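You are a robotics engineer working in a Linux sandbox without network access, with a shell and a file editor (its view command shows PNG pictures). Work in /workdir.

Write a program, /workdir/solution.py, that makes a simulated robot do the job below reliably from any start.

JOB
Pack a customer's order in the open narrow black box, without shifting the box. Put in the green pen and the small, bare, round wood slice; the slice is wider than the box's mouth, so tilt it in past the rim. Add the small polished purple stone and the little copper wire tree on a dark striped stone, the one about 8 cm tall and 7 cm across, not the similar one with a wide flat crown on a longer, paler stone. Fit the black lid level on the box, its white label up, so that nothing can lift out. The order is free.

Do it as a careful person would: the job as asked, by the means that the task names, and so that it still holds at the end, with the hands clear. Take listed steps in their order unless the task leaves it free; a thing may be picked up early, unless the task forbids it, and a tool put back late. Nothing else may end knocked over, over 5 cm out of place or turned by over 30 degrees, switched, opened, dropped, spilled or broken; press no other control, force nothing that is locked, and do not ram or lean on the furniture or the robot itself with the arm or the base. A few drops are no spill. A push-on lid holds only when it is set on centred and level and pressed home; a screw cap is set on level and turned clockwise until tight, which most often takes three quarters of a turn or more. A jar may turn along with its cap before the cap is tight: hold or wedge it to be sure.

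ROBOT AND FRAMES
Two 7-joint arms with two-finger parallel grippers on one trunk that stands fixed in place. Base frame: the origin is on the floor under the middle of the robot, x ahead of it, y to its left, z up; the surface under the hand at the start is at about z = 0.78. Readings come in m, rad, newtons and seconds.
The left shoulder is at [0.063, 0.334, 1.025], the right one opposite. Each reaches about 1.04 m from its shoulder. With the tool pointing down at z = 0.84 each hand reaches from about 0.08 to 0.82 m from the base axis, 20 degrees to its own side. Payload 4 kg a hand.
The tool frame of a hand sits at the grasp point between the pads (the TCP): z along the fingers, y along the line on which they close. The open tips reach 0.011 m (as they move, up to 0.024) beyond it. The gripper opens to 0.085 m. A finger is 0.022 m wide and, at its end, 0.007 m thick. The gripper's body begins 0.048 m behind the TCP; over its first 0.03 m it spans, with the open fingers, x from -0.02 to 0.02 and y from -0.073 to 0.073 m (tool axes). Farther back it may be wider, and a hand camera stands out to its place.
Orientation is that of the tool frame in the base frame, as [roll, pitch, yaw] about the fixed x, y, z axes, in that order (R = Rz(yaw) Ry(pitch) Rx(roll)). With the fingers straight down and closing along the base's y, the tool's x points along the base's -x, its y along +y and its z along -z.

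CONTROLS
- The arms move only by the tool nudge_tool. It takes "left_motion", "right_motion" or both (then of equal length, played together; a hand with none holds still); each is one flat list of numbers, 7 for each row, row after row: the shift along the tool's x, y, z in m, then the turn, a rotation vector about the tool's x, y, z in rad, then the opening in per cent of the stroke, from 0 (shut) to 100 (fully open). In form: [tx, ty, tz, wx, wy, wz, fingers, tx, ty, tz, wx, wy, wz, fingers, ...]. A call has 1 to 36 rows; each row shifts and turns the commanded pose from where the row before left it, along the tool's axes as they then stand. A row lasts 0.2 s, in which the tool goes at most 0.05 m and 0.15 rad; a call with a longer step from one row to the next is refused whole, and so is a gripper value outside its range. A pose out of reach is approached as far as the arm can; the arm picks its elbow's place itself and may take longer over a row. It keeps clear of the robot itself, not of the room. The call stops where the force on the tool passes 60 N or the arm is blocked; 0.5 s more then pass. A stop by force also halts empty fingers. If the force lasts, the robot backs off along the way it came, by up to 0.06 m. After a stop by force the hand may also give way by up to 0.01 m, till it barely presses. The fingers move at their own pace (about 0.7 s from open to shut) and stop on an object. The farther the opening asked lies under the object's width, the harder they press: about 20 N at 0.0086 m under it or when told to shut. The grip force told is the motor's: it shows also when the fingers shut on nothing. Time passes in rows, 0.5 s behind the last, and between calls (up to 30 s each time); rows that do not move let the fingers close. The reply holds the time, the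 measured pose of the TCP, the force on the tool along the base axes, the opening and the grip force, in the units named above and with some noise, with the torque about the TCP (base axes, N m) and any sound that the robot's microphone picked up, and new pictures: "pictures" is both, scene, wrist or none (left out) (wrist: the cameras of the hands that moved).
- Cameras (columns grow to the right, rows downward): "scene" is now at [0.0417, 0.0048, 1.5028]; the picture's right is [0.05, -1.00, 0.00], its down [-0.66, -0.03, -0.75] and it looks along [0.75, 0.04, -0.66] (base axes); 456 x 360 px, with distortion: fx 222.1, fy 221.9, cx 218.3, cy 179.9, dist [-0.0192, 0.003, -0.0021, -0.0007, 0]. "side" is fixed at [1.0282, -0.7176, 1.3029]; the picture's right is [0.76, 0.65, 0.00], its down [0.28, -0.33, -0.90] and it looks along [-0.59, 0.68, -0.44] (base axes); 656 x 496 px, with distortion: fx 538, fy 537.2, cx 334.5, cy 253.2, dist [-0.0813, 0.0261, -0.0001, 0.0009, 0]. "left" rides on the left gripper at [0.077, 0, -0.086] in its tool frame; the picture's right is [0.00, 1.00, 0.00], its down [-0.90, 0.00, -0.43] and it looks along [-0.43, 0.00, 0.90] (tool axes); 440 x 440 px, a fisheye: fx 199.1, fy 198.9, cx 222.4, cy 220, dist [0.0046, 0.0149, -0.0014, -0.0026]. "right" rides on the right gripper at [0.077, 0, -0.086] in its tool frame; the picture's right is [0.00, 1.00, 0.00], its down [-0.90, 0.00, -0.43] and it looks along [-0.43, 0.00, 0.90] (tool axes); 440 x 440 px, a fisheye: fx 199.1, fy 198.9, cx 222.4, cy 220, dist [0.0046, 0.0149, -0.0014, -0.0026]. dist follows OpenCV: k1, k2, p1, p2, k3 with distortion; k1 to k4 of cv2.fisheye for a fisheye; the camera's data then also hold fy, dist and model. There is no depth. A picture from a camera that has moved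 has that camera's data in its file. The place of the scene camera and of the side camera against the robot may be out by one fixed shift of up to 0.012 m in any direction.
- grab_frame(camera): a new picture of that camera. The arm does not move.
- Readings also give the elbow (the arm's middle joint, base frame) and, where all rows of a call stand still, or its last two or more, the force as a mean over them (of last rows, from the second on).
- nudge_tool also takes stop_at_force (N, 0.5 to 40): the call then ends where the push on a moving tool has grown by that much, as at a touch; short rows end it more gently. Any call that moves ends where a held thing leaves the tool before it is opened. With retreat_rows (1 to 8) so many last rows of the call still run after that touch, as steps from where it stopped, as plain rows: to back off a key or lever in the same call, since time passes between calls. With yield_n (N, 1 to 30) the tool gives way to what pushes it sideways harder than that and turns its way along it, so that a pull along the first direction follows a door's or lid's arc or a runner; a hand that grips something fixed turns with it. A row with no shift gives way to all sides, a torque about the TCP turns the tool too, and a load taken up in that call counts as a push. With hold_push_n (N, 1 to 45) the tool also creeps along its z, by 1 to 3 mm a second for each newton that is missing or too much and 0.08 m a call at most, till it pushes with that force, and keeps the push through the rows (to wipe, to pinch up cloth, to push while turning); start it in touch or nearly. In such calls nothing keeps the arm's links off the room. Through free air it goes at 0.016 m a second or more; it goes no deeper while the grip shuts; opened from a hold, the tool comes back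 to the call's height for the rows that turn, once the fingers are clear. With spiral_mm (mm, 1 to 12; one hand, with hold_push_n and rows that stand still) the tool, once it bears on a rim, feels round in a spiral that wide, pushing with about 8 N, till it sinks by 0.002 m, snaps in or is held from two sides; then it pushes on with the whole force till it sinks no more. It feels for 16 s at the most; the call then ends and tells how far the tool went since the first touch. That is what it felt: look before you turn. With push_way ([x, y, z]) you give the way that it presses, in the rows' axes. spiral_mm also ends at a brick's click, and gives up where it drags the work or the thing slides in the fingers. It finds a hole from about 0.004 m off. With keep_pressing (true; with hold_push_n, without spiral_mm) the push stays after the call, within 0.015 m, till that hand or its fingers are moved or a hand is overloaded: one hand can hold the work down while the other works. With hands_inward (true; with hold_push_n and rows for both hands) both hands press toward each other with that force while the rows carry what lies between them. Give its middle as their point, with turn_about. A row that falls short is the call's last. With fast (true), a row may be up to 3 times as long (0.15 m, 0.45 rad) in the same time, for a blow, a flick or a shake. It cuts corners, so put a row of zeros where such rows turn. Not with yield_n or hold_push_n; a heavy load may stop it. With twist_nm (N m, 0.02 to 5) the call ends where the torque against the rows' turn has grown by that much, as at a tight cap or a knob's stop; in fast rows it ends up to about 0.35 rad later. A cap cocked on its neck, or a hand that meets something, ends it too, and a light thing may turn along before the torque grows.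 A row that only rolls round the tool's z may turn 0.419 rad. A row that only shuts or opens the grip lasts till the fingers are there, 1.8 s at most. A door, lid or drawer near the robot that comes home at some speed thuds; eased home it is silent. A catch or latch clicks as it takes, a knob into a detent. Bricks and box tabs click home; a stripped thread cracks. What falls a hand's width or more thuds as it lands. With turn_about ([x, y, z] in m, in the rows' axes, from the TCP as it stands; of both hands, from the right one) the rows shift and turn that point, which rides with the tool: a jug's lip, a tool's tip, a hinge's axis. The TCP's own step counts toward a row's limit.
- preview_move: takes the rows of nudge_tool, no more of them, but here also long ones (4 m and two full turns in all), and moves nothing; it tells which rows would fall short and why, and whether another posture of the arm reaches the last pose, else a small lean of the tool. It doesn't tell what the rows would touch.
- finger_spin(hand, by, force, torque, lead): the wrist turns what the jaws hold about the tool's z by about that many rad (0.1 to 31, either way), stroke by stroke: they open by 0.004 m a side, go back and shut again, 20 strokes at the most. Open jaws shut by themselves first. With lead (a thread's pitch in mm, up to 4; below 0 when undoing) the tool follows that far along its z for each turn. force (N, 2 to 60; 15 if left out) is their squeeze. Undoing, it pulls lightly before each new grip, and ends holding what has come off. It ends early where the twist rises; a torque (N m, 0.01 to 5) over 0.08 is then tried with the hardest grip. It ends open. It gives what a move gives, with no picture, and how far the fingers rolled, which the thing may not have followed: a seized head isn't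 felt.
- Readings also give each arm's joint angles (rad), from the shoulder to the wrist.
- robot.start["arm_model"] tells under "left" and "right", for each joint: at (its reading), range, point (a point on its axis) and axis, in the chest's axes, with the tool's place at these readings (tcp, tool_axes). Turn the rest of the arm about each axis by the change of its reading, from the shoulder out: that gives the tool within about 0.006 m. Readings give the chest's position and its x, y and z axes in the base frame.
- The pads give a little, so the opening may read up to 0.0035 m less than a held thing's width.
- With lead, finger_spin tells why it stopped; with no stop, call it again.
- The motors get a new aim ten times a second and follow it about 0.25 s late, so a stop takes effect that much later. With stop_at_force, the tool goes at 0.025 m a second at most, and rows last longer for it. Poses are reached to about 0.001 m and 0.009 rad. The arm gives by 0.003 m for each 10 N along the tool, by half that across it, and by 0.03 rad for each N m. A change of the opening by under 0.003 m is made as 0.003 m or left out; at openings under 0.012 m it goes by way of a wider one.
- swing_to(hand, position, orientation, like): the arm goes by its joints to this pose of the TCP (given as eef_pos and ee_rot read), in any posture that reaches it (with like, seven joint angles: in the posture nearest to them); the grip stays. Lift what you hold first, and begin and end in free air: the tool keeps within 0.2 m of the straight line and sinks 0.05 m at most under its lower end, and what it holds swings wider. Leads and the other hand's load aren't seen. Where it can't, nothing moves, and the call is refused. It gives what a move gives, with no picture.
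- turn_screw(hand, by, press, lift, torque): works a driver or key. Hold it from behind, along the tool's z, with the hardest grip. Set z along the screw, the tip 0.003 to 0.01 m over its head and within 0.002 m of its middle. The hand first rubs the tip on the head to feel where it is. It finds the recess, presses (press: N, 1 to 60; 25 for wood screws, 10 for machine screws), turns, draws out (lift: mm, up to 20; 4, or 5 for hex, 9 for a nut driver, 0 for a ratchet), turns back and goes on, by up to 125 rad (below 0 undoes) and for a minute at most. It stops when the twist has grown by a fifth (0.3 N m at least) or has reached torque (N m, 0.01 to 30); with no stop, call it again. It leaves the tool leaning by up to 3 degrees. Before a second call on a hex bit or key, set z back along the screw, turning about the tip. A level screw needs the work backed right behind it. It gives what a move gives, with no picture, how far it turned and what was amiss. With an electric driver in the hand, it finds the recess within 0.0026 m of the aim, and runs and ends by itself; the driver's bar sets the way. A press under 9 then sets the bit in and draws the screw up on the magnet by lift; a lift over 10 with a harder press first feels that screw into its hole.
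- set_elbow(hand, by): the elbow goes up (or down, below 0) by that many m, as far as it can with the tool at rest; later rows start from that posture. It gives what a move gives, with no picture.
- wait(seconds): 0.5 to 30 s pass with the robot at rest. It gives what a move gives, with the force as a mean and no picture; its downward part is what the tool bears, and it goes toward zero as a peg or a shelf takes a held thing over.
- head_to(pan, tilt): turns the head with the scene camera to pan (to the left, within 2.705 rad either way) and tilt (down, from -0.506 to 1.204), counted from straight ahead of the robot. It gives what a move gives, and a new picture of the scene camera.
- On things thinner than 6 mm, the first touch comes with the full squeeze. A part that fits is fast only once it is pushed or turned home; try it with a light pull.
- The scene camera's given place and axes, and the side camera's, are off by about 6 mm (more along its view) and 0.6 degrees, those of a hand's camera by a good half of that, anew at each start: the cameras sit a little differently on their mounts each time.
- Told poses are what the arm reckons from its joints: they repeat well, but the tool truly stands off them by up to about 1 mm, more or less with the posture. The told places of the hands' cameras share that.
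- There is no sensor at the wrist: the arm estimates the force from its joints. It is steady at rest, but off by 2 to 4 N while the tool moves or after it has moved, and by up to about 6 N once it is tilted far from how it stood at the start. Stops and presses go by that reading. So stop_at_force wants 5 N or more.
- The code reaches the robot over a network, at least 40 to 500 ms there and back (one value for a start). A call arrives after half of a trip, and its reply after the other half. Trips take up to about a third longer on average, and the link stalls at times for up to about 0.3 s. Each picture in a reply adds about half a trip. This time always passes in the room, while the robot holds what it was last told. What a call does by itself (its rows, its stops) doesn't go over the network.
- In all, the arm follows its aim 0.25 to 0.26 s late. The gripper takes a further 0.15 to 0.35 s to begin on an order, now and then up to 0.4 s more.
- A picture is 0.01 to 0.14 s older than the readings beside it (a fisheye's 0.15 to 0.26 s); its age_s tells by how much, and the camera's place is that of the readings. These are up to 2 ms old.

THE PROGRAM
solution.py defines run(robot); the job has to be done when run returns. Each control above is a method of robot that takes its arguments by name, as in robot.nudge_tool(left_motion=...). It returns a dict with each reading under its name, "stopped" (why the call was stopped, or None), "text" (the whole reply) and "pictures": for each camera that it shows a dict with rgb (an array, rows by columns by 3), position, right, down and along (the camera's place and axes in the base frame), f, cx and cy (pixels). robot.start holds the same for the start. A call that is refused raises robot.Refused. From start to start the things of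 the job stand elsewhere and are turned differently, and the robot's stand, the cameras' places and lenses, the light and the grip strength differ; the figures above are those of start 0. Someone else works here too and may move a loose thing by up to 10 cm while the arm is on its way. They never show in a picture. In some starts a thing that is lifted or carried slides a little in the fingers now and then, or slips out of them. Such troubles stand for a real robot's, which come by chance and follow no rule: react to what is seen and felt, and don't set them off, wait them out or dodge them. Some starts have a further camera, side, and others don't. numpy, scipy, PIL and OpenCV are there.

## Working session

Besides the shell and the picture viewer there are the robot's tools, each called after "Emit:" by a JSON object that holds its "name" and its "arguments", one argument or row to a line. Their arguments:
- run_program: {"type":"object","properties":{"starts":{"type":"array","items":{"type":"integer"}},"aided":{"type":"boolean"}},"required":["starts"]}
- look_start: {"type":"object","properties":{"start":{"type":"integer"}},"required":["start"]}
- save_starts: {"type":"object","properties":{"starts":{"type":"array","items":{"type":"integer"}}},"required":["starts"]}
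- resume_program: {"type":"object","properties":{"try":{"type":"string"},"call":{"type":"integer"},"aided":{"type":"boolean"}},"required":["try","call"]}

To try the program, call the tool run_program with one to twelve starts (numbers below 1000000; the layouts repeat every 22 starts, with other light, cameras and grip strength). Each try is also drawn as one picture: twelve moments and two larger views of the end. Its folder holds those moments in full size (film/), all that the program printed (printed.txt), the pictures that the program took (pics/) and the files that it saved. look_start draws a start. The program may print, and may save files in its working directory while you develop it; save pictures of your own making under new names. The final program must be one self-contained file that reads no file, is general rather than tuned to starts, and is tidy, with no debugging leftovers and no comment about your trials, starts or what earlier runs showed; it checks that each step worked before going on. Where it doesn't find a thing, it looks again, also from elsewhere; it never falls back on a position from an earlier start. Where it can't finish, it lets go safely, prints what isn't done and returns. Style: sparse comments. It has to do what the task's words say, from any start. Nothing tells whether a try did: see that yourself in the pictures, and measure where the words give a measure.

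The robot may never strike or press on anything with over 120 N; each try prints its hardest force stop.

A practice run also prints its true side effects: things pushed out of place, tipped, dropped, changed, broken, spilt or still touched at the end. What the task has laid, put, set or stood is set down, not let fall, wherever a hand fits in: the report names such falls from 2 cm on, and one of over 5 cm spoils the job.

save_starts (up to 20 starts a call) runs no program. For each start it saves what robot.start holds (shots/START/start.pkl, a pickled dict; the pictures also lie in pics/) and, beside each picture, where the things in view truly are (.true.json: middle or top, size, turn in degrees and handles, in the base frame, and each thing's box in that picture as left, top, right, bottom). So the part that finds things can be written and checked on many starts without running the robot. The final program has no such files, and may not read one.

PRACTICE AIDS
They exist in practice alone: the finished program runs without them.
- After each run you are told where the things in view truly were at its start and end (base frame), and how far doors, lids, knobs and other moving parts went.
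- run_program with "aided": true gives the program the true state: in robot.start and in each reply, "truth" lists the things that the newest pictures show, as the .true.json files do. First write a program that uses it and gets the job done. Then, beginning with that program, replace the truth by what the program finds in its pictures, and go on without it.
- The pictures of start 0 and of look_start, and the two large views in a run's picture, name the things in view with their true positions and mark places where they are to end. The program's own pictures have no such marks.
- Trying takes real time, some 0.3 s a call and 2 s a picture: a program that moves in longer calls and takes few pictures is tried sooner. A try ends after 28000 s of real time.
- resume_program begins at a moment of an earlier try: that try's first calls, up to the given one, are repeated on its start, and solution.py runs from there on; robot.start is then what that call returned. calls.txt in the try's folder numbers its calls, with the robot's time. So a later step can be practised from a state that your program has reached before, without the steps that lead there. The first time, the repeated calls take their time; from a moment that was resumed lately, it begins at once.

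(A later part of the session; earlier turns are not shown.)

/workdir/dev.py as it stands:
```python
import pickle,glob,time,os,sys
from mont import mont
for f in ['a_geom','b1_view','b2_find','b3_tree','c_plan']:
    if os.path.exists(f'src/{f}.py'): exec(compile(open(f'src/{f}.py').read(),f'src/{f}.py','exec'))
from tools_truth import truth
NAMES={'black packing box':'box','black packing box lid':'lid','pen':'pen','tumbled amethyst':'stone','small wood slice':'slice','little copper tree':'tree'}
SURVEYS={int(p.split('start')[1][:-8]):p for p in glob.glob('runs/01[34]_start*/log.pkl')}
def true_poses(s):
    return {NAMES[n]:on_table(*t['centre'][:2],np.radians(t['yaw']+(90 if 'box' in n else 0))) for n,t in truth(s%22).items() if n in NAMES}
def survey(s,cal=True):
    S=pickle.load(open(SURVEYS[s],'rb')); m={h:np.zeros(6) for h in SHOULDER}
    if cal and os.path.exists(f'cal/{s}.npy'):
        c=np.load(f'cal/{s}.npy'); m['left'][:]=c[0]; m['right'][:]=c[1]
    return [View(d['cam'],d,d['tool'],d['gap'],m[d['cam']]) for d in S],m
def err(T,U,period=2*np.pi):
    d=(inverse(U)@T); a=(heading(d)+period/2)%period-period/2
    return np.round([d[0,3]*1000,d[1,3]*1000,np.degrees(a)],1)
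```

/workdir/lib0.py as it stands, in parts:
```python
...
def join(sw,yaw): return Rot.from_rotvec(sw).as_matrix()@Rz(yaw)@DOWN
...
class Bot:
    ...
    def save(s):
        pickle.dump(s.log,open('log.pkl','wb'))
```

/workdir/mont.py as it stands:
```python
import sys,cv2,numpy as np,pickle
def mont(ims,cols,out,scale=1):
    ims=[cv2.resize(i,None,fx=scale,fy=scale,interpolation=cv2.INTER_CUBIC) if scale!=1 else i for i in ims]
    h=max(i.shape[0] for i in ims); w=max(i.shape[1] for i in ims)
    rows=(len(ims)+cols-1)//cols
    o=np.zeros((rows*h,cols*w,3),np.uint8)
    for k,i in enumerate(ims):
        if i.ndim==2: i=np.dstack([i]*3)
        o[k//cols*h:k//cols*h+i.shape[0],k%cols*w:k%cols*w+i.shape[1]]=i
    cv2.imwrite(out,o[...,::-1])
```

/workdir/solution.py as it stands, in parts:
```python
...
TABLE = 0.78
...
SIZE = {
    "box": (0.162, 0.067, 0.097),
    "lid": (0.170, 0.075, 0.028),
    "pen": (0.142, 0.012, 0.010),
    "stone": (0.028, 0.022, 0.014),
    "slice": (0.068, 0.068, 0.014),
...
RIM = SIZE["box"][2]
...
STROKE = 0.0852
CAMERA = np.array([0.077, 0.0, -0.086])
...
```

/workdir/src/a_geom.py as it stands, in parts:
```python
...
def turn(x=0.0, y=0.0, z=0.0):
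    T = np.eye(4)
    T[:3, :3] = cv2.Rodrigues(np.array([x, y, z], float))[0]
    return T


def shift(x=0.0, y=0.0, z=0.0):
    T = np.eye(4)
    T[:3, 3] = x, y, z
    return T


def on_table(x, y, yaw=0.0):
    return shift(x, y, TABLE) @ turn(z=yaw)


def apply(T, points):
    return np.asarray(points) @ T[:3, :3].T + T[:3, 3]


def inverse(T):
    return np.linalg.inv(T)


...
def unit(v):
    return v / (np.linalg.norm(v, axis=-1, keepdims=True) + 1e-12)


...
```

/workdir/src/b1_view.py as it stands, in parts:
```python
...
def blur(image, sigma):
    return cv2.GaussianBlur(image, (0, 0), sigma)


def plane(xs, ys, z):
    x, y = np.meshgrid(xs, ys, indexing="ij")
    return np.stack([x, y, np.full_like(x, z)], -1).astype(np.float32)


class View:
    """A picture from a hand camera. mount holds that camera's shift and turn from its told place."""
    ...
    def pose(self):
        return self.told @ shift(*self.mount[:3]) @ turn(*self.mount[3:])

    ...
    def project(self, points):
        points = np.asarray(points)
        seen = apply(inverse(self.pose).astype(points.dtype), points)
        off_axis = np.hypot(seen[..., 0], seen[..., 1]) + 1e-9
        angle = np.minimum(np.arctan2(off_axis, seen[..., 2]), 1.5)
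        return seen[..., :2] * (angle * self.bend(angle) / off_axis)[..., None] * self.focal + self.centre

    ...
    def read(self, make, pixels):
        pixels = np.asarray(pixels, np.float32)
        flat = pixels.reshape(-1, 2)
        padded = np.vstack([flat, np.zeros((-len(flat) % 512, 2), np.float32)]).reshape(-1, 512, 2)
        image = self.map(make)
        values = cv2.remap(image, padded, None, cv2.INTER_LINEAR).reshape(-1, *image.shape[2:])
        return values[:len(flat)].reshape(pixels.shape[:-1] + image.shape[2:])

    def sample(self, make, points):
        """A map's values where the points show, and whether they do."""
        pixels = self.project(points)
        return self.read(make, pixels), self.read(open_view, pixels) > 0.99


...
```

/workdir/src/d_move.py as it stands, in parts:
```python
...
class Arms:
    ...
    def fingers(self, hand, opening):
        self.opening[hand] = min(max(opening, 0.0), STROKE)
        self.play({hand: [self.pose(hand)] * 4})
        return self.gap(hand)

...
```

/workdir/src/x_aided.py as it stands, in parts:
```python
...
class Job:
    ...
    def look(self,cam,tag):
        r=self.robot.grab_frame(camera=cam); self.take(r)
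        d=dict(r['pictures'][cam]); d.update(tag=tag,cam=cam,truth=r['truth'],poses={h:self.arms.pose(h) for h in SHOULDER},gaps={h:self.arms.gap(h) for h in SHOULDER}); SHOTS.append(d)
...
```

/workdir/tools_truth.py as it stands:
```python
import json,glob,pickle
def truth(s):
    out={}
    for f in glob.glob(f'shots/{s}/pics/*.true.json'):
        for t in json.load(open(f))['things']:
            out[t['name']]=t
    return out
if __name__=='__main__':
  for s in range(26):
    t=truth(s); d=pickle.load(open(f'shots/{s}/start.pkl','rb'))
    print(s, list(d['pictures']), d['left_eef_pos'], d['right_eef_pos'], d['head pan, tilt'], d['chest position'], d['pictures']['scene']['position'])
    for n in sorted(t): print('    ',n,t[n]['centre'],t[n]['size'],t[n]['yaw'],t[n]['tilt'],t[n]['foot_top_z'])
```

View /workdir/v/a.png

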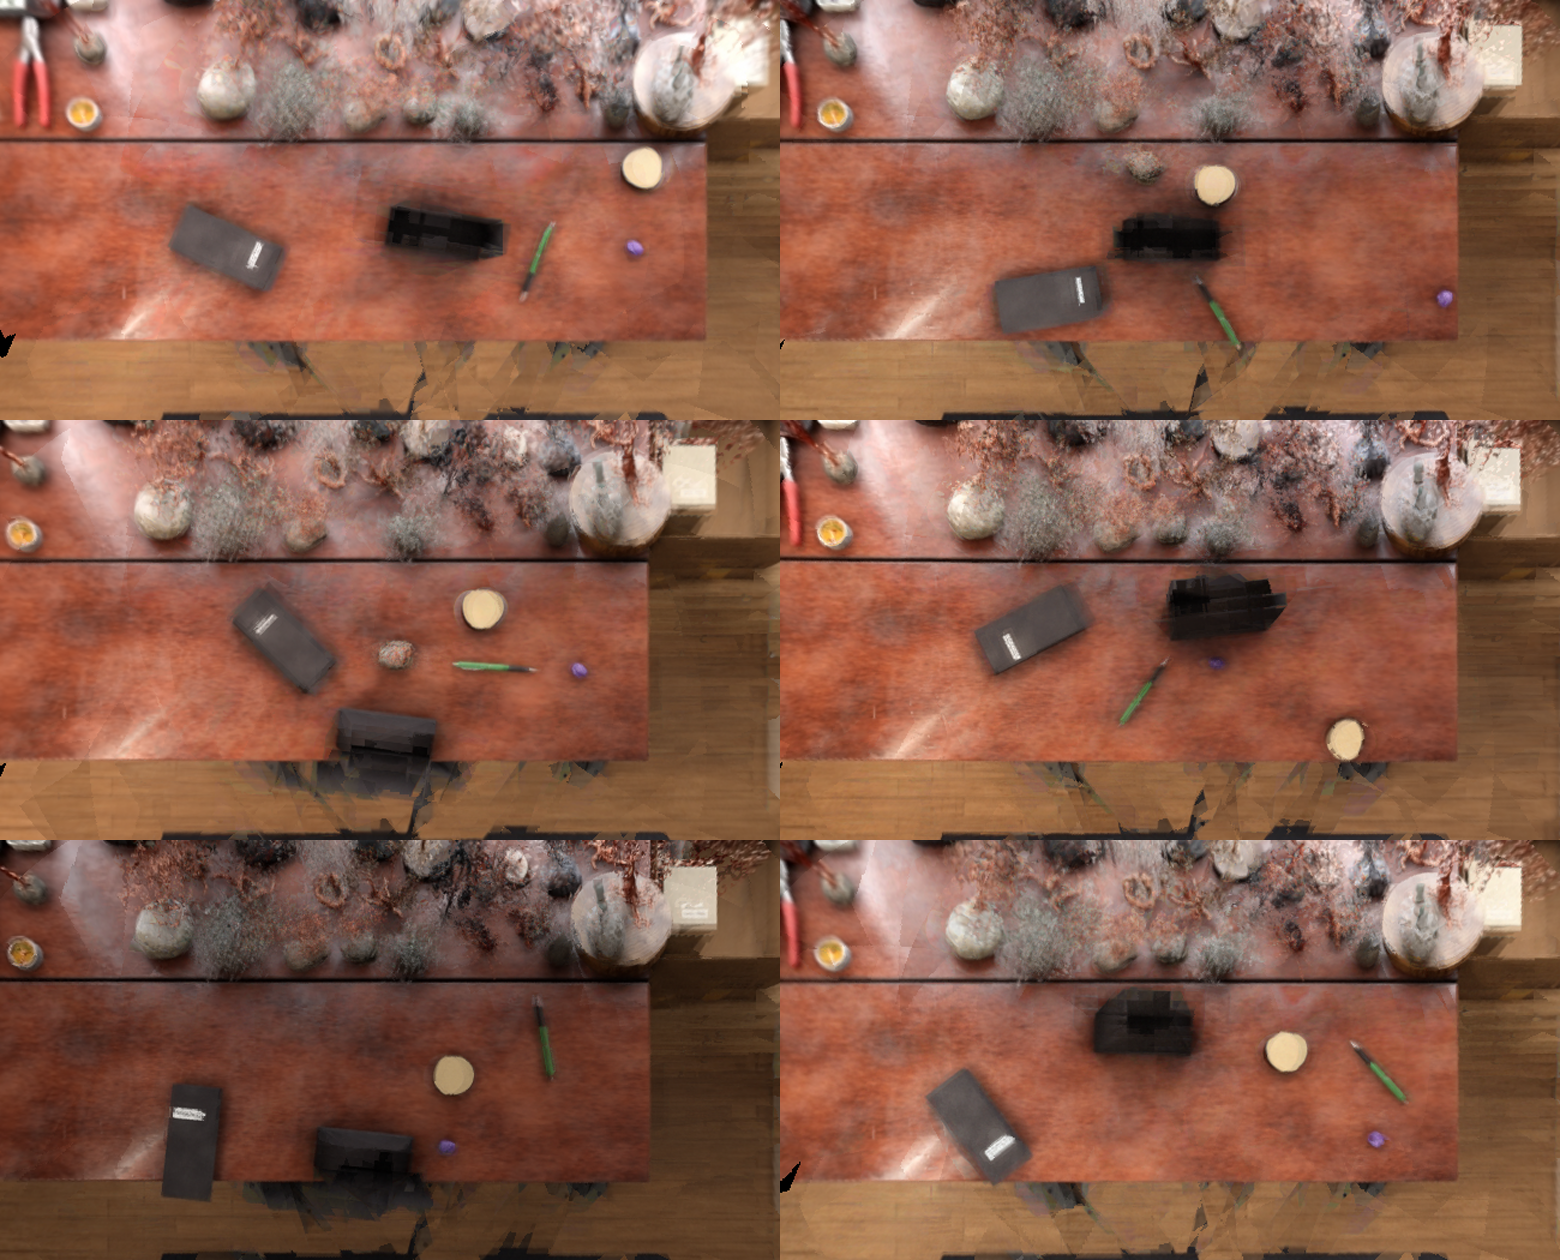

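```bash
cd /workdir && cat > t11.py <<'EOF'
from dev import *
ims=[];im2=[]
for s in (0,1,2,3,4,5,8,9,10,11):
    V,m=survey(s); T=true_poses(s)
    for n,hx,hy,z,L in (('pen',0.08,0.015,0.005,ims),('stone',0.02,0.02,0.007,im2)):
        P=apply(T[n],plane(np.arange(-hx,hx,0.00025),np.arange(hy,-hy,-0.00025),z)).transpose(1,0,2)
        best=max((v for v in V if v.sample(colour,P)[1].all()),key=lambda v:(v.pose[2,3]-TABLE)/np.linalg.norm(v.pose[:3,3]-T[n][:3,3])**3)
        im=best.sample(colour,P)[0].astype(np.uint8).copy()
        for k in range(0,im.shape[1],40): im[:5,k]=255
        for k in range(0,im.shape[0],20): im[k,:5]=255
        im[im.shape[0]//2,::6]=(255,255,0); im[::6,im.shape[1]//2]=(255,255,0)
        L.append(im)
mont(ims,2,'v/a.png'); mont(im2,8,'v/b.png')
a,b=cv2.imread('v/a.png'),cv2.imread('v/b.png'); mont([np.vstack([a,b])[...,::-1]],1,'v/a.png')
EOF
python3 t11.py
```

```text
(no output)
```

View /workdir/v/a.png

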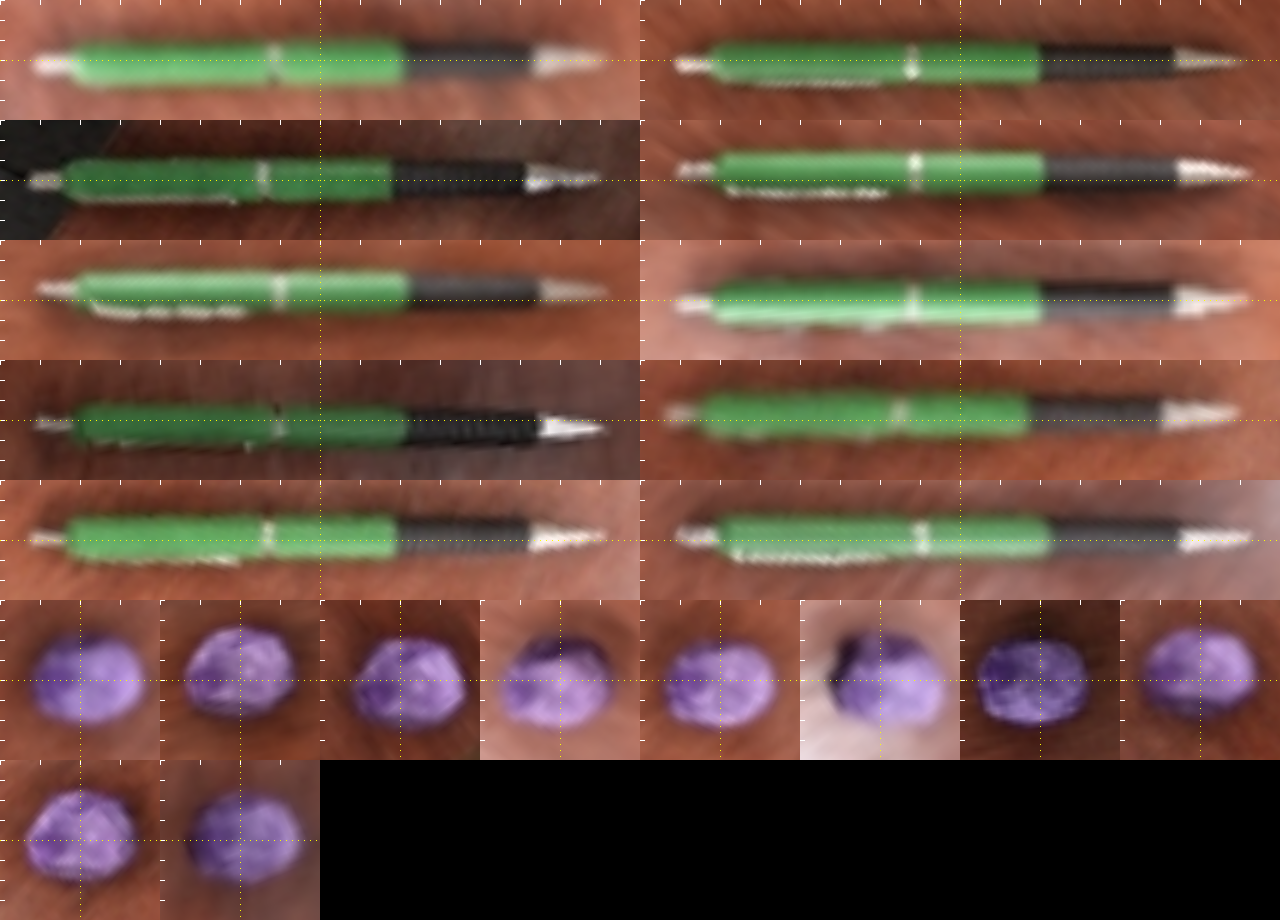

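```bash
cd /workdir && cat > src/b2_find.py <<'EOF'


# ---------------------------------------------------------------- finding plain shapes

def ramp(value, low, high):
    return np.clip((value - low) / (high - low), 0, 1)


def ratio(view, over, under):
    smooth = blur(view.rgb, 0.6) + 12
    return np.log(smooth[..., over] / smooth[..., under])


def green(view):
    return ramp(ratio(view, 1, 0), -0.1, 0.25) * ramp(ratio(view, 1, 2), 0.05, 0.2)


def purple(view):
    return ramp(ratio(view, 2, 1), 0.03, 0.25)


def pale(view):
    return ramp(ratio(view, 0, 1), 0.32, 0.22) * ramp(ratio(view, 1, 2), 0.02, 0.08) * ramp(view.rgb[..., 1], 70, 120)


def black(view):
    return ramp(ratio(view, 0, 1), 0.33, 0.17) * ramp(view.rgb[..., 1], 165, 125)


def bare_table(view):
    return ramp(ratio(view, 0, 1) - ratio(view, 1, 2), -0.02, 0.12)


def oval(a, b, z, count=24):
    angles = np.linspace(0, 2 * np.pi, count, endpoint=False)
    return np.column_stack([a * np.cos(angles), b * np.sin(angles), np.full(count, z)])


def cuboid(name):
    length, width, height = SIZE[name]
    return np.array(list(product((-length / 2, length / 2), (-width / 2, width / 2), (0, height))))


# tint: how much a pixel looks like the thing; height: of its plainest section; corners: of the part that has the tint.
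Look = namedtuple("Look", "tint height corners")
LOOKS = {
    "box": Look(black, RIM, cuboid("box")),
    "lid": Look(black, 0.028, cuboid("lid")),
    "pen": Look(green, 0.005, np.vstack([oval(0.0052, 0.0052, x, 12)[:, ::-1] for x in (-0.062, 0.02)]) + (0, 0.001, 0.005)),
    "stone": Look(purple, 0.007, np.vstack([oval(0.0138 * k, 0.011 * k, z)
                                            for k, z in ((0.6, 0.001), (0.9, 0.004), (1, 0.007), (0.9, 0.01), (0.6, 0.013))])),
    "slice": Look(pale, 0.014, oval(0.032, 0.032, 0.014, 48)),
}


def mosaic(views, make, xs, ys, z):
    """The mean of a map over the views on a level plane, the nearer views counting more, and their weight."""
    points = plane(xs, ys, z)
    total, weight = np.zeros((2, len(xs), len(ys)), np.float32)
    for view in views:
        values, shown = view.sample(make, points)
        distance = np.linalg.norm(points - view.pose[:3, 3], axis=-1)
        share = shown * ramp((view.pose[2, 3] - z) / distance, 0.3, 0.8) ** 2 * (0.25 / distance) ** 2
        total += share * values
        weight += share
    return total / (weight + 1e-3), weight


def bench_edges(views):
    """The front and right edges of the work table, and the joint behind which the stock stands."""
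    xs, ys = np.arange(0.2, 0.95, 0.002), np.arange(-0.7, 0.6, 0.002)
    table = mosaic(views, bare_table, xs, ys, TABLE)[0]
    light = mosaic(views, grain, xs, ys, TABLE)[0]
    middle = abs(ys - 0.1) < 0.4

    def step(profile):
        return np.convolve(profile, np.repeat([1.0, -1.0], 12), "valid").argmax() + 12

    front = step(np.median(table[:, middle], 1))
    back = front + 60 + np.median(light[front + 60:, middle], 1).argmin()
    return xs[front], xs[back], ys[step(np.median(table[front:back], 0))]


def candidates(name, views, area, count=4):
    """Poses within the area (x from, x to, y from, y to) at which the thing's section fits its tint best."""
    tint, height, corners = LOOKS[name]
    pitch = 0.002 if name in ("pen", "stone") else 0.003
    radius = int(np.linalg.norm(corners[:, :2], axis=1).max() / pitch) + 6
    xs, ys = (np.arange(low - radius * pitch, high + radius * pitch, pitch) for low, high in (area[:2], area[2:]))
    values, weight = mosaic(views, tint, xs, ys, TABLE + height)
    yaws = np.radians({"slice": [0], "stone": range(0, 180, 30), "pen": range(0, 360, 6)}.get(name, range(0, 180, 5)))
    scores = []
    for yaw in yaws:
        inside = np.zeros((2 * radius + 1,) * 2, np.float32)
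        hull = cv2.convexHull(np.int32((apply(turn(z=yaw), corners)[:, 1::-1] / pitch + radius) * 16))
        cv2.fillConvexPoly(inside, hull, 1, shift=4)
        around = cv2.dilate(inside, cv2.getStructuringElement(cv2.MORPH_ELLIPSE, (9, 9))) - inside
        scores.append(cv2.matchTemplate(values, inside / inside.sum() - around / around.sum(), cv2.TM_CCORR))
    scores, found = np.array(scores), []
    for _ in range(count):
        k, i, j = np.unravel_index(scores.argmax(), scores.shape)
        if scores[k, i, j] < 0.15:
            break
        found.append(on_table(xs[i + radius], ys[j + radius], yaws[k]))
        scores[:, max(i - 10, 0):i + 11, max(j - 10, 0):j + 11] = 0
    return found


def outline(view, pose, corners):
    """Points along the outline of a convex shape, in its own frame, and the outward directions in the picture."""
    seen = apply(inverse(view.pose) @ pose, corners)
    toward = unit(seen.mean(0))
    right = unit(np.cross([0, 1, 0], toward))
    flat = seen @ np.transpose([right, np.cross(toward, right)]) / np.maximum(seen @ toward, 0.01)[:, None]
    loop = cv2.convexHull(np.float32(flat), returnPoints=False).ravel()
    lengths = np.linalg.norm(flat[np.roll(loop, -1)] - flat[loop], axis=1) * view.focal[0]
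    run = np.append(0, np.cumsum(lengths))
    stations = np.arange(1.0, run[-1], 2.5)
    side = np.searchsorted(run, stations) - 1
    along = (corners[np.roll(loop, -1)] - corners[loop])[side]
    points = corners[loop][side] + along * ((stations - run[side]) / lengths[side])[:, None]
    tangent = unit(view.project(apply(pose, points + 0.01 * along)) - view.project(apply(pose, points)))
    return points, tangent[:, ::-1] * (1, -1)


def edges(view, pose, look, reach):
    """For each point of the outline that is in view: the nearest edge at which the thing's tint ends."""
    points, normals = outline(view, pose, look.corners)
    steps = np.arange(-reach - 2, reach + 2.1, 0.5)
    pixels = view.project(apply(pose, points))[:, None] + normals[:, None] * steps[:, None]
    shown = view.read(open_view, pixels[:, len(steps) // 2]) > 0.99
    tint, rgb = view.read(look.tint, pixels), np.sqrt(view.read(colour, pixels) + 10)
    change = np.linalg.norm(rgb[:, 5:-3] - rgb[:, 3:-5], axis=-1)
    ending = ramp(tint[:, :-8] - tint[:, 8:], 0.1, 0.5)
    best = np.clip((change * ending * (1 - 0.4 * (steps[4:-4] / reach) ** 2)).argmax(1), 1, change.shape[1] - 2)
    rows = np.arange(len(points))
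    before, peak, after = (change[rows, best + d] for d in (-1, 0, 1))
    offset = steps[4:-4][best] + 0.5 * np.clip((after - before) / np.maximum(4 * peak - 2 * (before + after), 1e-3), -1, 1)
    good = shown & (ending[rows, best] > 0.3) & (peak > 0.25)
    found = pixels[:, len(steps) // 2] + normals * offset[:, None]
    return (view, points[good], normals[good], found[good]), shown.sum()


def slid_on_table(pose):
    return lambda move, view=None: pose @ shift(move[0], move[1]) @ turn(z=10 * move[2])


def fit_outline(name, views, place, count=3, reaches=(7, 3, 2), slack=0.02):
    """Finds the move for which place(move, view) puts the thing's outline on its edges; also the share that fits."""
    def misfit(move):
        gaps = [((view.project(apply(place(move, view), points)) - found) * normals).sum(1) + 1000 * move[-1]
                for view, points, normals, found in marks]
        return np.concatenate(gaps + [move[:-1] / slack, 3000 * move[-1:]])

    move = np.zeros(count + 1)
    for reach in reaches:
        marks, shown = zip(*(edges(view, place(move, view), LOOKS[name], reach) for view in views))
        move = least_squares(misfit, move, loss="cauchy", f_scale=reach / 4, x_scale=0.001, max_nfev=12).x
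    return move, (abs(misfit(move)[:-count - 1]) < 1.2).sum() / (sum(shown) + 10)


def showing(views, point, count):
    """The views that show a point best: from near, from above and clear of the fingers."""
    def merit(view):
        way = view.pose[:3, 3] - point
        return view.sample(colour, point + oval(0.03, 0.03, 0, 8))[1].mean() * way[2] / np.linalg.norm(way) ** 3

    return [view for view in sorted(views, key=merit, reverse=True)[:count] if merit(view) > 0]
EOF
cat > t12.py <<'EOF'
from dev import *
for s in sorted(SURVEYS):
    V,m=survey(s); T=true_poses(s); t=time.time(); e=bench_edges(V); out=[]
    for n in LOOKS:
        R=[]
        for c in candidates(n,V,(e[0],e[1],e[2],0.6)):
            W=showing(V,apply(c,(0,0,LOOKS[n].height)),6)
            mv,sup=fit_outline(n,W,slid_on_table(c)); R.append((sup,slid_on_table(c)(mv),mv[-1]))
        R.sort(key=lambda r:-r[0]); P=R[0][1]; d=(P-T[n])[:2,3]*1000
        out.append('%s %.1f %.1f %.1f° b%.1f s%.2f/%.2f'%(n,d[0],d[1],0 if n=='slice' else err(P,T[n],2*np.pi if n=='pen' else np.pi)[2],R[0][2]*1000,R[0][0],R[1][0] if len(R)>1 else 0))
    print(s,np.round(e,3),' | '.join(out),'%.0fs'%(time.time()-t))
EOF
python3 t12.py
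```

```text
0 [ 0.38   0.716 -0.478] box -0.7 0.9 -0.4° b-1.2 s0.86/0.53 | lid 0.5 0.3 -0.3° b-0.2 s0.94/0.58 | pen 0.7 2.0 0.8° b-0.4 s0.92/0.88 | stone 0.5 1.1 5.4° b-0.0 s0.87/0.00 | slice -1.4 1.2 0.0° b0.7 s0.91/0.15 3s
1 [ 0.382  0.716 -0.428] box 0.4 0.7 -0.4° b-0.4 s0.77/0.47 | lid 1.1 0.2 0.3° b-0.3 s0.95/0.54 | pen 30.6 -29.1 -179.7° b-0.3 s0.86/0.85 | stone 2.1 0.1 5.4° b0.0 s0.80/0.00 | slice 1.7 1.4 0.0° b0.4 s0.84/0.42 2s
2 [ 0.382  0.716 -0.43 ] box 0.4 -1.4 0.1° b-0.7 s0.76/0.47 | lid 0.9 -1.0 0.2° b-0.2 s0.96/0.57 | pen -38.2 -22.3 -179.6° b0.0 s0.87/0.84 | stone 1.0 -0.8 6.6° b-0.0 s0.75/0.00 | slice -0.4 -0.6 0.0° b0.2 s0.86/0.32 2s
3 [ 0.432  0.768 -0.382] box 0.5 -0.5 0.5° b-0.7 s0.83/0.25 | lid 0.8 -0.2 -0.3° b-0.2 s0.91/0.59 | pen -18.4 36.1 -179.6° b-0.2 s0.87/0.85 | stone 1.8 -2.0 2.7° b-0.3 s0.84/0.00 | slice -1.1 -2.6 0.0° b0.2 s0.96/0.17 2s
4 [ 0.38   0.718 -0.38 ] box 0.5 -0.9 -0.1° b-0.3 s0.83/0.47 | lid 0.6 -0.0 -0.2° b-0.3 s0.86/0.51 | pen 5.4 41.5 -179.4° b0.0 s0.83/0.81 | stone 1.0 -0.6 8.3° b-0.2 s0.87/0.00 | slice -0.4 -0.1 0.0° b0.4 s0.94/0.21 2s
5 [ 0.43   0.766 -0.38 ] box -0.7 0.7 -0.0° b-1.0 s0.84/0.45 | lid -0.4 0.8 0.0° b-0.3 s0.92/0.55 | pen 13.9 -39.3 -179.9° b-1.0 s0.89/0.85 | stone 0.8 0.9 1.2° b0.2 s0.77/0.00 | slice 1.5 0.4 0.0° b0.4 s0.90/0.00 2s
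6 [ 0.38   0.714 -0.478] box -1.8 1.8 0.6° b-0.7 s0.79/0.47 | lid -1.8 0.5 0.2° b-0.1 s0.77/0.44 | pen -0.5 2.0 0.6° b-0.2 s0.82/0.71 | stone 0.3 1.7 6.9° b-0.1 s0.88/0.00 | slice -0.1 3.5 0.0° b0.5 s0.96/0.28 3s
7 [ 0.38   0.716 -0.43 ] box -1.3 0.4 0.1° b-0.9 s0.73/0.43 | lid 0.5 -1.5 0.0° b-0.2 s0.91/0.54 | pen -33.8 26.6 -179.4° b-0.3 s0.85/0.84 | stone -1.4 -0.7 -1.2° b-0.6 s0.74/0.00 | slice -0.1 -0.2 0.0° b0.3 s0.93/0.22 2s
8 [ 0.38   0.718 -0.382] box 0.1 -1.4 0.0° b-0.1 s0.80/0.37 | lid 1.0 -0.9 -0.2° b-0.0 s0.95/0.54 | pen -40.9 -7.1 -179.3° b-0.6 s0.74/0.74 | stone -0.6 -2.3 -0.2° b0.0 s0.84/0.00 | slice -0.3 -3.3 0.0° b0.3 s0.95/0.16 2s
9 [ 0.38   0.716 -0.428] box 0.1 -0.2 -0.4° b-0.2 s0.78/0.43 | lid 0.8 -0.2 -0.5° b-0.1 s0.94/0.58 | pen -29.4 -31.0 -179.8° b-0.2 s0.79/0.73 | stone -0.2 1.6 3.8° b-0.2 s0.67/0.00 | slice -0.5 0.1 0.0° b0.4 s0.80/0.26 3s
10 [ 0.38   0.716 -0.43 ] box -1.1 -0.5 0.2° b-0.8 s0.76/0.40 | lid -0.2 0.5 0.5° b-0.1 s0.96/0.57 | pen -0.3 -0.6 0.4° b-0.2 s0.86/0.85 | stone 0.2 -0.7 3.5° b0.1 s0.86/0.00 | slice -1.4 -0.7 0.0° b0.3 s0.96/0.18 2s
11 [ 0.38   0.716 -0.38 ] box -1.5 -0.3 0.3° b-0.9 s0.73/0.39 | lid -0.4 -0.3 0.3° b-0.2 s0.92/0.58 | pen 0.9 0.1 0.8° b-0.4 s0.86/0.86 | stone 0.7 0.5 -0.5° b0.1 s0.81/0.00 | slice -0.7 0.0 0.0° b0.3 s0.95/0.20 2s
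```

```bash
cd /workdir && cat > t13.py <<'EOF'
from dev import *
for s in (0,3,6,7,8):
    V,m=survey(s); T=true_poses(s)
    for n in ('lid','box','slice'):
        out=[]
        for v in showing(V,apply(T[n],(0,0,LOOKS[n].height)),6):
            mv,sup=fit_outline(n,[v],slid_on_table(T[n])); P=slid_on_table(T[n])(mv); d=(P-T[n])[:2,3]*1000
            out.append('%s%d %.1f %.1f %.1f°'%(v.hand[0],V.index(v)//2,d[0],d[1],0 if n=='slice' else np.degrees(mv[2]*10)))
        print(s,n,' | '.join(sorted(out)))
print([ (np.round((inverse(v.tool)@v.told)[:3,3]*1000,1).tolist()) for v in V[:8]])
EOF
python3 t13.py
```

```text
0 lid l0 2.9 0.6 -0.3° | l1 0.7 0.6 -0.2° | l2 0.2 0.2 -0.4° | l4 0.4 0.5 -0.4° | l5 0.8 0.2 -0.3° | l6 0.6 -0.0 -0.1°
0 box l6 -0.8 2.2 -0.2° | l7 -0.9 1.5 -0.6° | l8 -0.3 -0.4 -0.4° | r0 -0.7 3.2 -0.3° | r1 -0.9 0.5 -0.7° | r2 -0.3 1.0 -0.3°
0 slice r3 -0.7 1.9 0.0° | r4 -2.4 2.0 0.0° | r5 -1.5 1.3 0.0° | r6 -1.9 1.3 0.0° | r7 -0.8 0.9 0.0° | r8 -0.8 0.7 0.0°
3 lid l0 1.7 0.1 -0.6° | l1 0.7 -0.3 -0.3° | l2 0.5 -0.2 -0.3° | l3 1.1 -0.4 -0.3° | l4 1.4 0.2 -0.1° | l5 0.8 -0.1 -0.3°
3 box l5 -0.3 0.4 0.4° | l6 1.2 0.3 0.5° | l7 0.2 1.1 0.3° | l8 0.2 -0.3 0.7° | r0 0.1 -3.0 0.9° | r1 0.7 -1.9 0.4°
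3 slice r2 0.1 -1.6 0.0° | r4 -1.0 -2.5 0.0° | r5 -1.2 -2.5 0.0° | r6 -0.7 -2.8 0.0° | r7 -1.2 -2.7 0.0° | r8 -1.1 -3.0 0.0°
6 lid l0 1.0 -2.4 0.7° | l1 5.3 3.1 0.7° | l2 -2.1 0.1 0.3° | l3 -1.3 1.0 0.5° | l4 0.1 2.0 0.2° | l5 2.9 2.4 2.9°
6 box l7 -2.7 0.8 1.0° | l8 -2.1 1.3 0.5° | r0 -1.9 2.7 0.4° | r1 -0.7 2.5 0.4° | r2 0.2 2.0 0.7° | r3 -1.8 1.5 0.1°
6 slice r3 0.9 4.0 0.0° | r4 -1.0 5.0 0.0° | r5 0.3 3.9 0.0° | r6 -0.7 3.8 0.0° | r7 -0.1 3.4 0.0° | r8 -0.3 2.8 0.0°
7 lid l1 -0.1 -0.3 0.1° | l2 0.1 -2.2 -0.2° | l3 0.6 -0.8 0.2° | l4 0.5 -1.2 -0.0° | l5 1.5 -1.5 0.3° | l6 3.6 -2.2 0.1°
7 box l7 -1.1 -1.0 -0.2° | l8 -0.3 -1.8 -0.2° | r0 -1.4 1.4 0.2° | r1 -0.6 1.5 1.3° | r2 -1.3 1.1 0.1° | r3 -1.6 -0.4 0.4°
7 slice r1 -0.2 0.7 0.0° | r2 0.9 1.0 0.0° | r4 -0.4 -0.5 0.0° | r5 -0.8 -0.2 0.0° | r6 0.2 0.0 0.0° | r8 0.5 -0.5 0.0°
8 lid l0 0.7 -1.2 -0.3° | l1 0.8 -1.2 -0.3° | l2 1.0 -0.8 -0.2° | l4 1.1 -0.7 -0.0° | l5 2.5 -1.2 -0.4° | l6 1.2 -0.9 -0.4°
8 box l4 -0.0 -3.6 0.0° | l6 0.2 -0.8 0.1° | l8 0.1 -1.1 -0.2° | r0 -1.6 0.1 -0.5° | r1 -0.5 -0.8 -0.1° | r2 0.5 -2.8 -0.2°
8 slice l7 0.2 -2.9 0.0° | l8 -0.0 -3.3 0.0° | r0 -0.2 -2.9 0.0° | r1 -1.0 -2.5 0.0° | r2 -0.6 -3.4 0.0° | r3 0.4 -3.8 0.0°
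[[76.6, -0.7, -86.2], [75.7, -0.3, -86.9], [77.0, -0.5, -85.8], [75.9, 0.4, -87.0], [77.4, -0.4, -86.1], [76.5, 1.2, -87.1], [77.5, -0.1, -85.8], [77.5, 1.3, -86.8]]
```

```bash
cd /workdir && cat > tree_learn.py <<'EOF'
from dev import *
from scipy.optimize import minimize
from scipy.ndimage import map_coordinates, gaussian_filter
D=pickle.load(open('treeviews.pkl','rb')); H=np.load('hull.npz'); 
def mkview(d,cal):
    told=shift(*d['position']); told[:3,:3]=np.transpose([d[k] for k in('right','down','along')])
    CAM=shift(*CAMERA)@np.array([[0,-.9021,-.4315,0],[1,0,0,0],[0,-.4315,.9021,0],[0,0,0,1]])
    return View('x',d,told@inverse(CAM),STROKE,np.array(cal))
SETS=[]
for s,(shots,cal,c,yaw) in D.items(): SETS.append([[mkview(d,cal) for d in shots],on_table(*c,np.radians(yaw))])
def shade(v): return np.log(v.rgb[...,1]+20)
def red(v): return ratio(v,0,1)
C0=np.array([-0.004,0.004,0.008])
def dirs(az,el): return np.stack([np.cos(el)*np.cos(az),np.cos(el)*np.sin(az),np.sin(el)],-1)
AZ,EL=np.meshgrid(np.radians(np.arange(0,360,3)),np.radians(np.arange(-15,66,3)))
U=dirs(AZ,EL)
if __name__=='__main__':
    print({k:H[k].shape for k in H})
    C=H['C']; ims=[]
    for z in range(0,80,5):
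        a=np.clip(np.stack([C[:,:,z],H['S'][:,:,z],H['S'][:,:,z]],-1),0,1)*255; ims.append(a.astype(np.uint8))
    mont(ims,8,'v/b.png',2)
    R=np.arange(0.012,0.04,0.0005); P=C0+U[None]*R[:,None,None,None]
    A=[];W=[];G=[]
    for V,T in SETS:
        for v in V:
            eye=apply(inverse(T),v.pose[:3,3]); w=unit(eye-C0); facing=U@w
            X=apply(T,P); I,ok=v.sample(shade,X); g=v.sample(red,X)[0]
            I=I-gaussian_filter(I,(0,4,4),mode=('nearest','nearest','wrap'))
            occ=np.zeros(U.shape[:2]); S0=C0+U*0.025
            for zz in (0.05,0.06,0.07):
                Q=S0+w*((zz-S0[...,2])/w[2])[...,None]; occ=np.maximum(occ,((Q[...,0]-0.003)/0.038)**2+(Q[...,1]/0.027)**2<1)
            A.append(I);G.append(g);W.append(ok*(ramp(facing,0.2,0.6)*(1-occ))[None])
    A,W,G=np.array(A),np.array(W),np.array(G); n=W.sum(0)+0.3; mu=(A*W).sum(0)/n; var=(W*(A-mu)**2).sum(0)/n
    sm=lambda a:gaussian_filter(a,(0.7,2,2),mode=('nearest','nearest','wrap'))
    score=sm(mu**2)/(sm(mu**2)+sm(var)+0.003)-1.0*sm(ramp((G*W).sum(0)/n,0.2,0.5))
    def basis(U):
        x,y,z=U[...,0],U[...,1],U[...,2]
        return np.stack([x**i*y**j*z**k for k in range(4) for i in range(7) for j in range(7) if (i+j+k<=5 and i<=1)or(i+j+k<=5 and k==0 and j<=1)],-1)
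    B=np.stack([f(m*AZ)*np.cos(EL)**min(m,2)*np.sin(EL)**k for m in range(6) for f in((np.cos,np.sin) if m else (np.cos,)) for k in range(4 if m<3 else 2)],-1)
    r0=1/np.sqrt((U[...,0]/0.029)**2+(U[...,1]/0.024)**2+(U[...,2]/0.021)**2)
    Q=np.linalg.qr(B.reshape(-1,B.shape[-1]))[0]*np.sqrt(r0.size)
    ii,jj=np.indices(r0.shape); x=np.zeros(Q.shape[1])
    for sg in (3,1.5,0.5):
        sc=gaussian_filter(score,(sg,0,0),mode='nearest'); ds=np.gradient(sc,axis=0)
        def f(x):
            k=(r0+0.001*(Q@x).reshape(r0.shape)-R[0])/0.0005
            return -map_coordinates(sc,[k,ii,jj],order=1,mode='nearest').mean()+0.0005*x@x, -(map_coordinates(ds,[k,ii,jj],order=1,mode='nearest').ravel()*2)@Q/k.size+0.001*x
        r=minimize(f,x,jac=True,method='L-BFGS-B'); x=r.x; print(r.fun)
    rad=r0+0.001*(Q@x).reshape(r0.shape); np.save('stone_rad.npy',rad)
    S=C0+U*rad[...,None]; print(S.reshape(-1,3).min(0),S.reshape(-1,3).max(0))
    ims=[]
    k0=0
    for V,T in SETS:
        w=W[k0:k0+len(V),20][...,None]; k0+=len(V); c=np.array([v.sample(colour,apply(T,S))[0] for v in V])
        ims.append(((c*w).sum(0)/(w.sum(0)+1e-3))[::-1].astype(np.uint8))
    ims.append((np.clip((rad[::-1]-0.015)/0.02,0,1)*255).astype(np.uint8))
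    mont(ims,2,'v/a.png',6)
    a,b=cv2.imread('v/a.png'),cv2.imread('v/b.png'); mont([a[...,::-1],b[...,::-1]],1,'v/a.png')
EOF
python3 tree_learn.py
```

```text
{'C': (93, 93, 86), 'S': (93, 93, 86)}
-0.5021218981141159
-0.5347469591436427
-0.5471515119372067
[-0.03133646 -0.02090571  0.0009658 ] [0.02312308 0.02583169 0.03598385]
```

View /workdir/v/a.png

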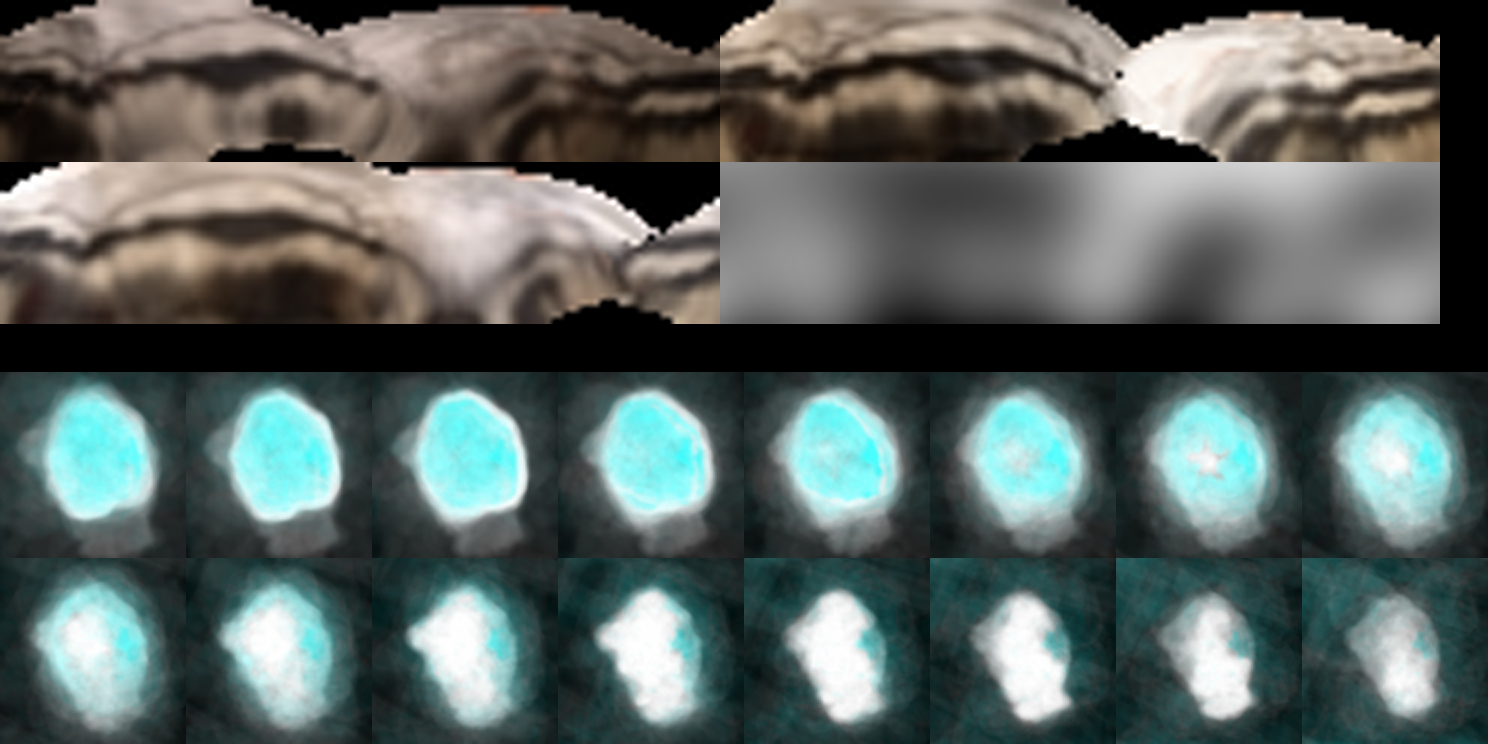

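```bash
cd /workdir && python3 - <<'EOF'
s=open('tree_learn.py').read()
s=s.replace("    def basis(U):","""    HS=lambda X:map_coordinates(H['S'],np.moveaxis((X+[0.046,0.046,0])/0.001,-1,0),order=1,mode='nearest')
    Uh=U*[1,1,0]; score=score*(0.3+0.7*ramp(EL,0.0,0.3))+1.6*(HS(P-0.0005*Uh)-HS(P+0.0025*Uh))*ramp(EL,0.35,0.1)
    def basis(U):""").replace("for m in range(6)","for m in range(8)").replace("range(4 if m<3 else 2)","range(4 if m<4 else 2)").replace("mont([a[...,::-1],b[...,::-1]],1,'v/a.png')","print(np.round(rad[2::6,::10]*1000).astype(int))")
open('tree_learn.py','w').write(s)
EOF
python3 tree_learn.py
```

```text
{'C': (93, 93, 86), 'S': (93, 93, 86)}
-0.4948572378736453
-0.5338593320257496
-0.5496112720748648
[-0.03560693 -0.02265517 -0.00058733] [0.02739141 0.0304337  0.03780601]
[[30 29 30 25 26 27 30 31 29 27 27 32]
 [28 28 28 24 24 25 29 31 27 26 27 28]
 [25 26 25 22 22 23 26 28 24 25 26 24]
 [24 25 23 21 20 21 25 30 28 28 27 24]
 [27 26 24 23 22 23 28 33 33 32 31 28]]
```

View /workdir/v/a.png

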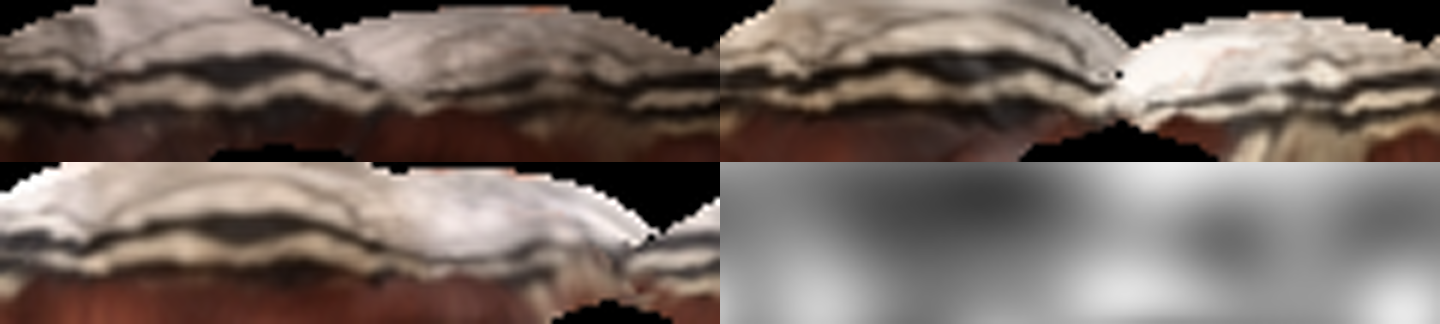

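```bash
cd /workdir && cat > t14.py <<'EOF'
from tree_learn import *
def copper(view):
    b=np.log(view.rgb.sum(2)+60); d=b-blur(b,1.5)
    rough=blur(np.sqrt(abs(d)),1.6)**2
    s=blur(view.rgb,1.3)+12
    return ramp(rough,0.012,0.04)*ramp(np.log(s[...,0]/s[...,1]),0.15,0.28)
def grey(view):
    s=blur(view.rgb,1.0)+12
    return ramp(np.log(s[...,0]/s[...,1]),0.3,0.14)
def crop(v,T,f):
    C=apply(T,(0,0,0.035)); w=unit(C-v.pose[:3,3]); r=unit(np.cross(w,[0,0,1])); dn=np.cross(w,r)
    g=np.linspace(-0.075,0.075,150); return v.sample(f,C+g[None,:,None]*r+g[:,None,None]*dn)[0]
L=[(V[k],T) for V,T in SETS for k in (1,9)]
for s in (0,2,3,6,7,8):
    V,m=survey(s); T=true_poses(s)['tree']; L+=[(v,T) for v in showing(V,T[:3,3],2)]
ims=[]
for k in (0,9):
    ims+=[crop(v,T,colour).astype(np.uint8) for v,T in L[k:k+9]]
    ims+=[(np.dstack([crop(v,T,copper),crop(v,T,grey),crop(v,T,grey)])*255).astype(np.uint8) for v,T in L[k:k+9]]
mont(ims,9,'v/a.png',1.2)
EOF
python3 t14.py
```

```text
(no output)
```

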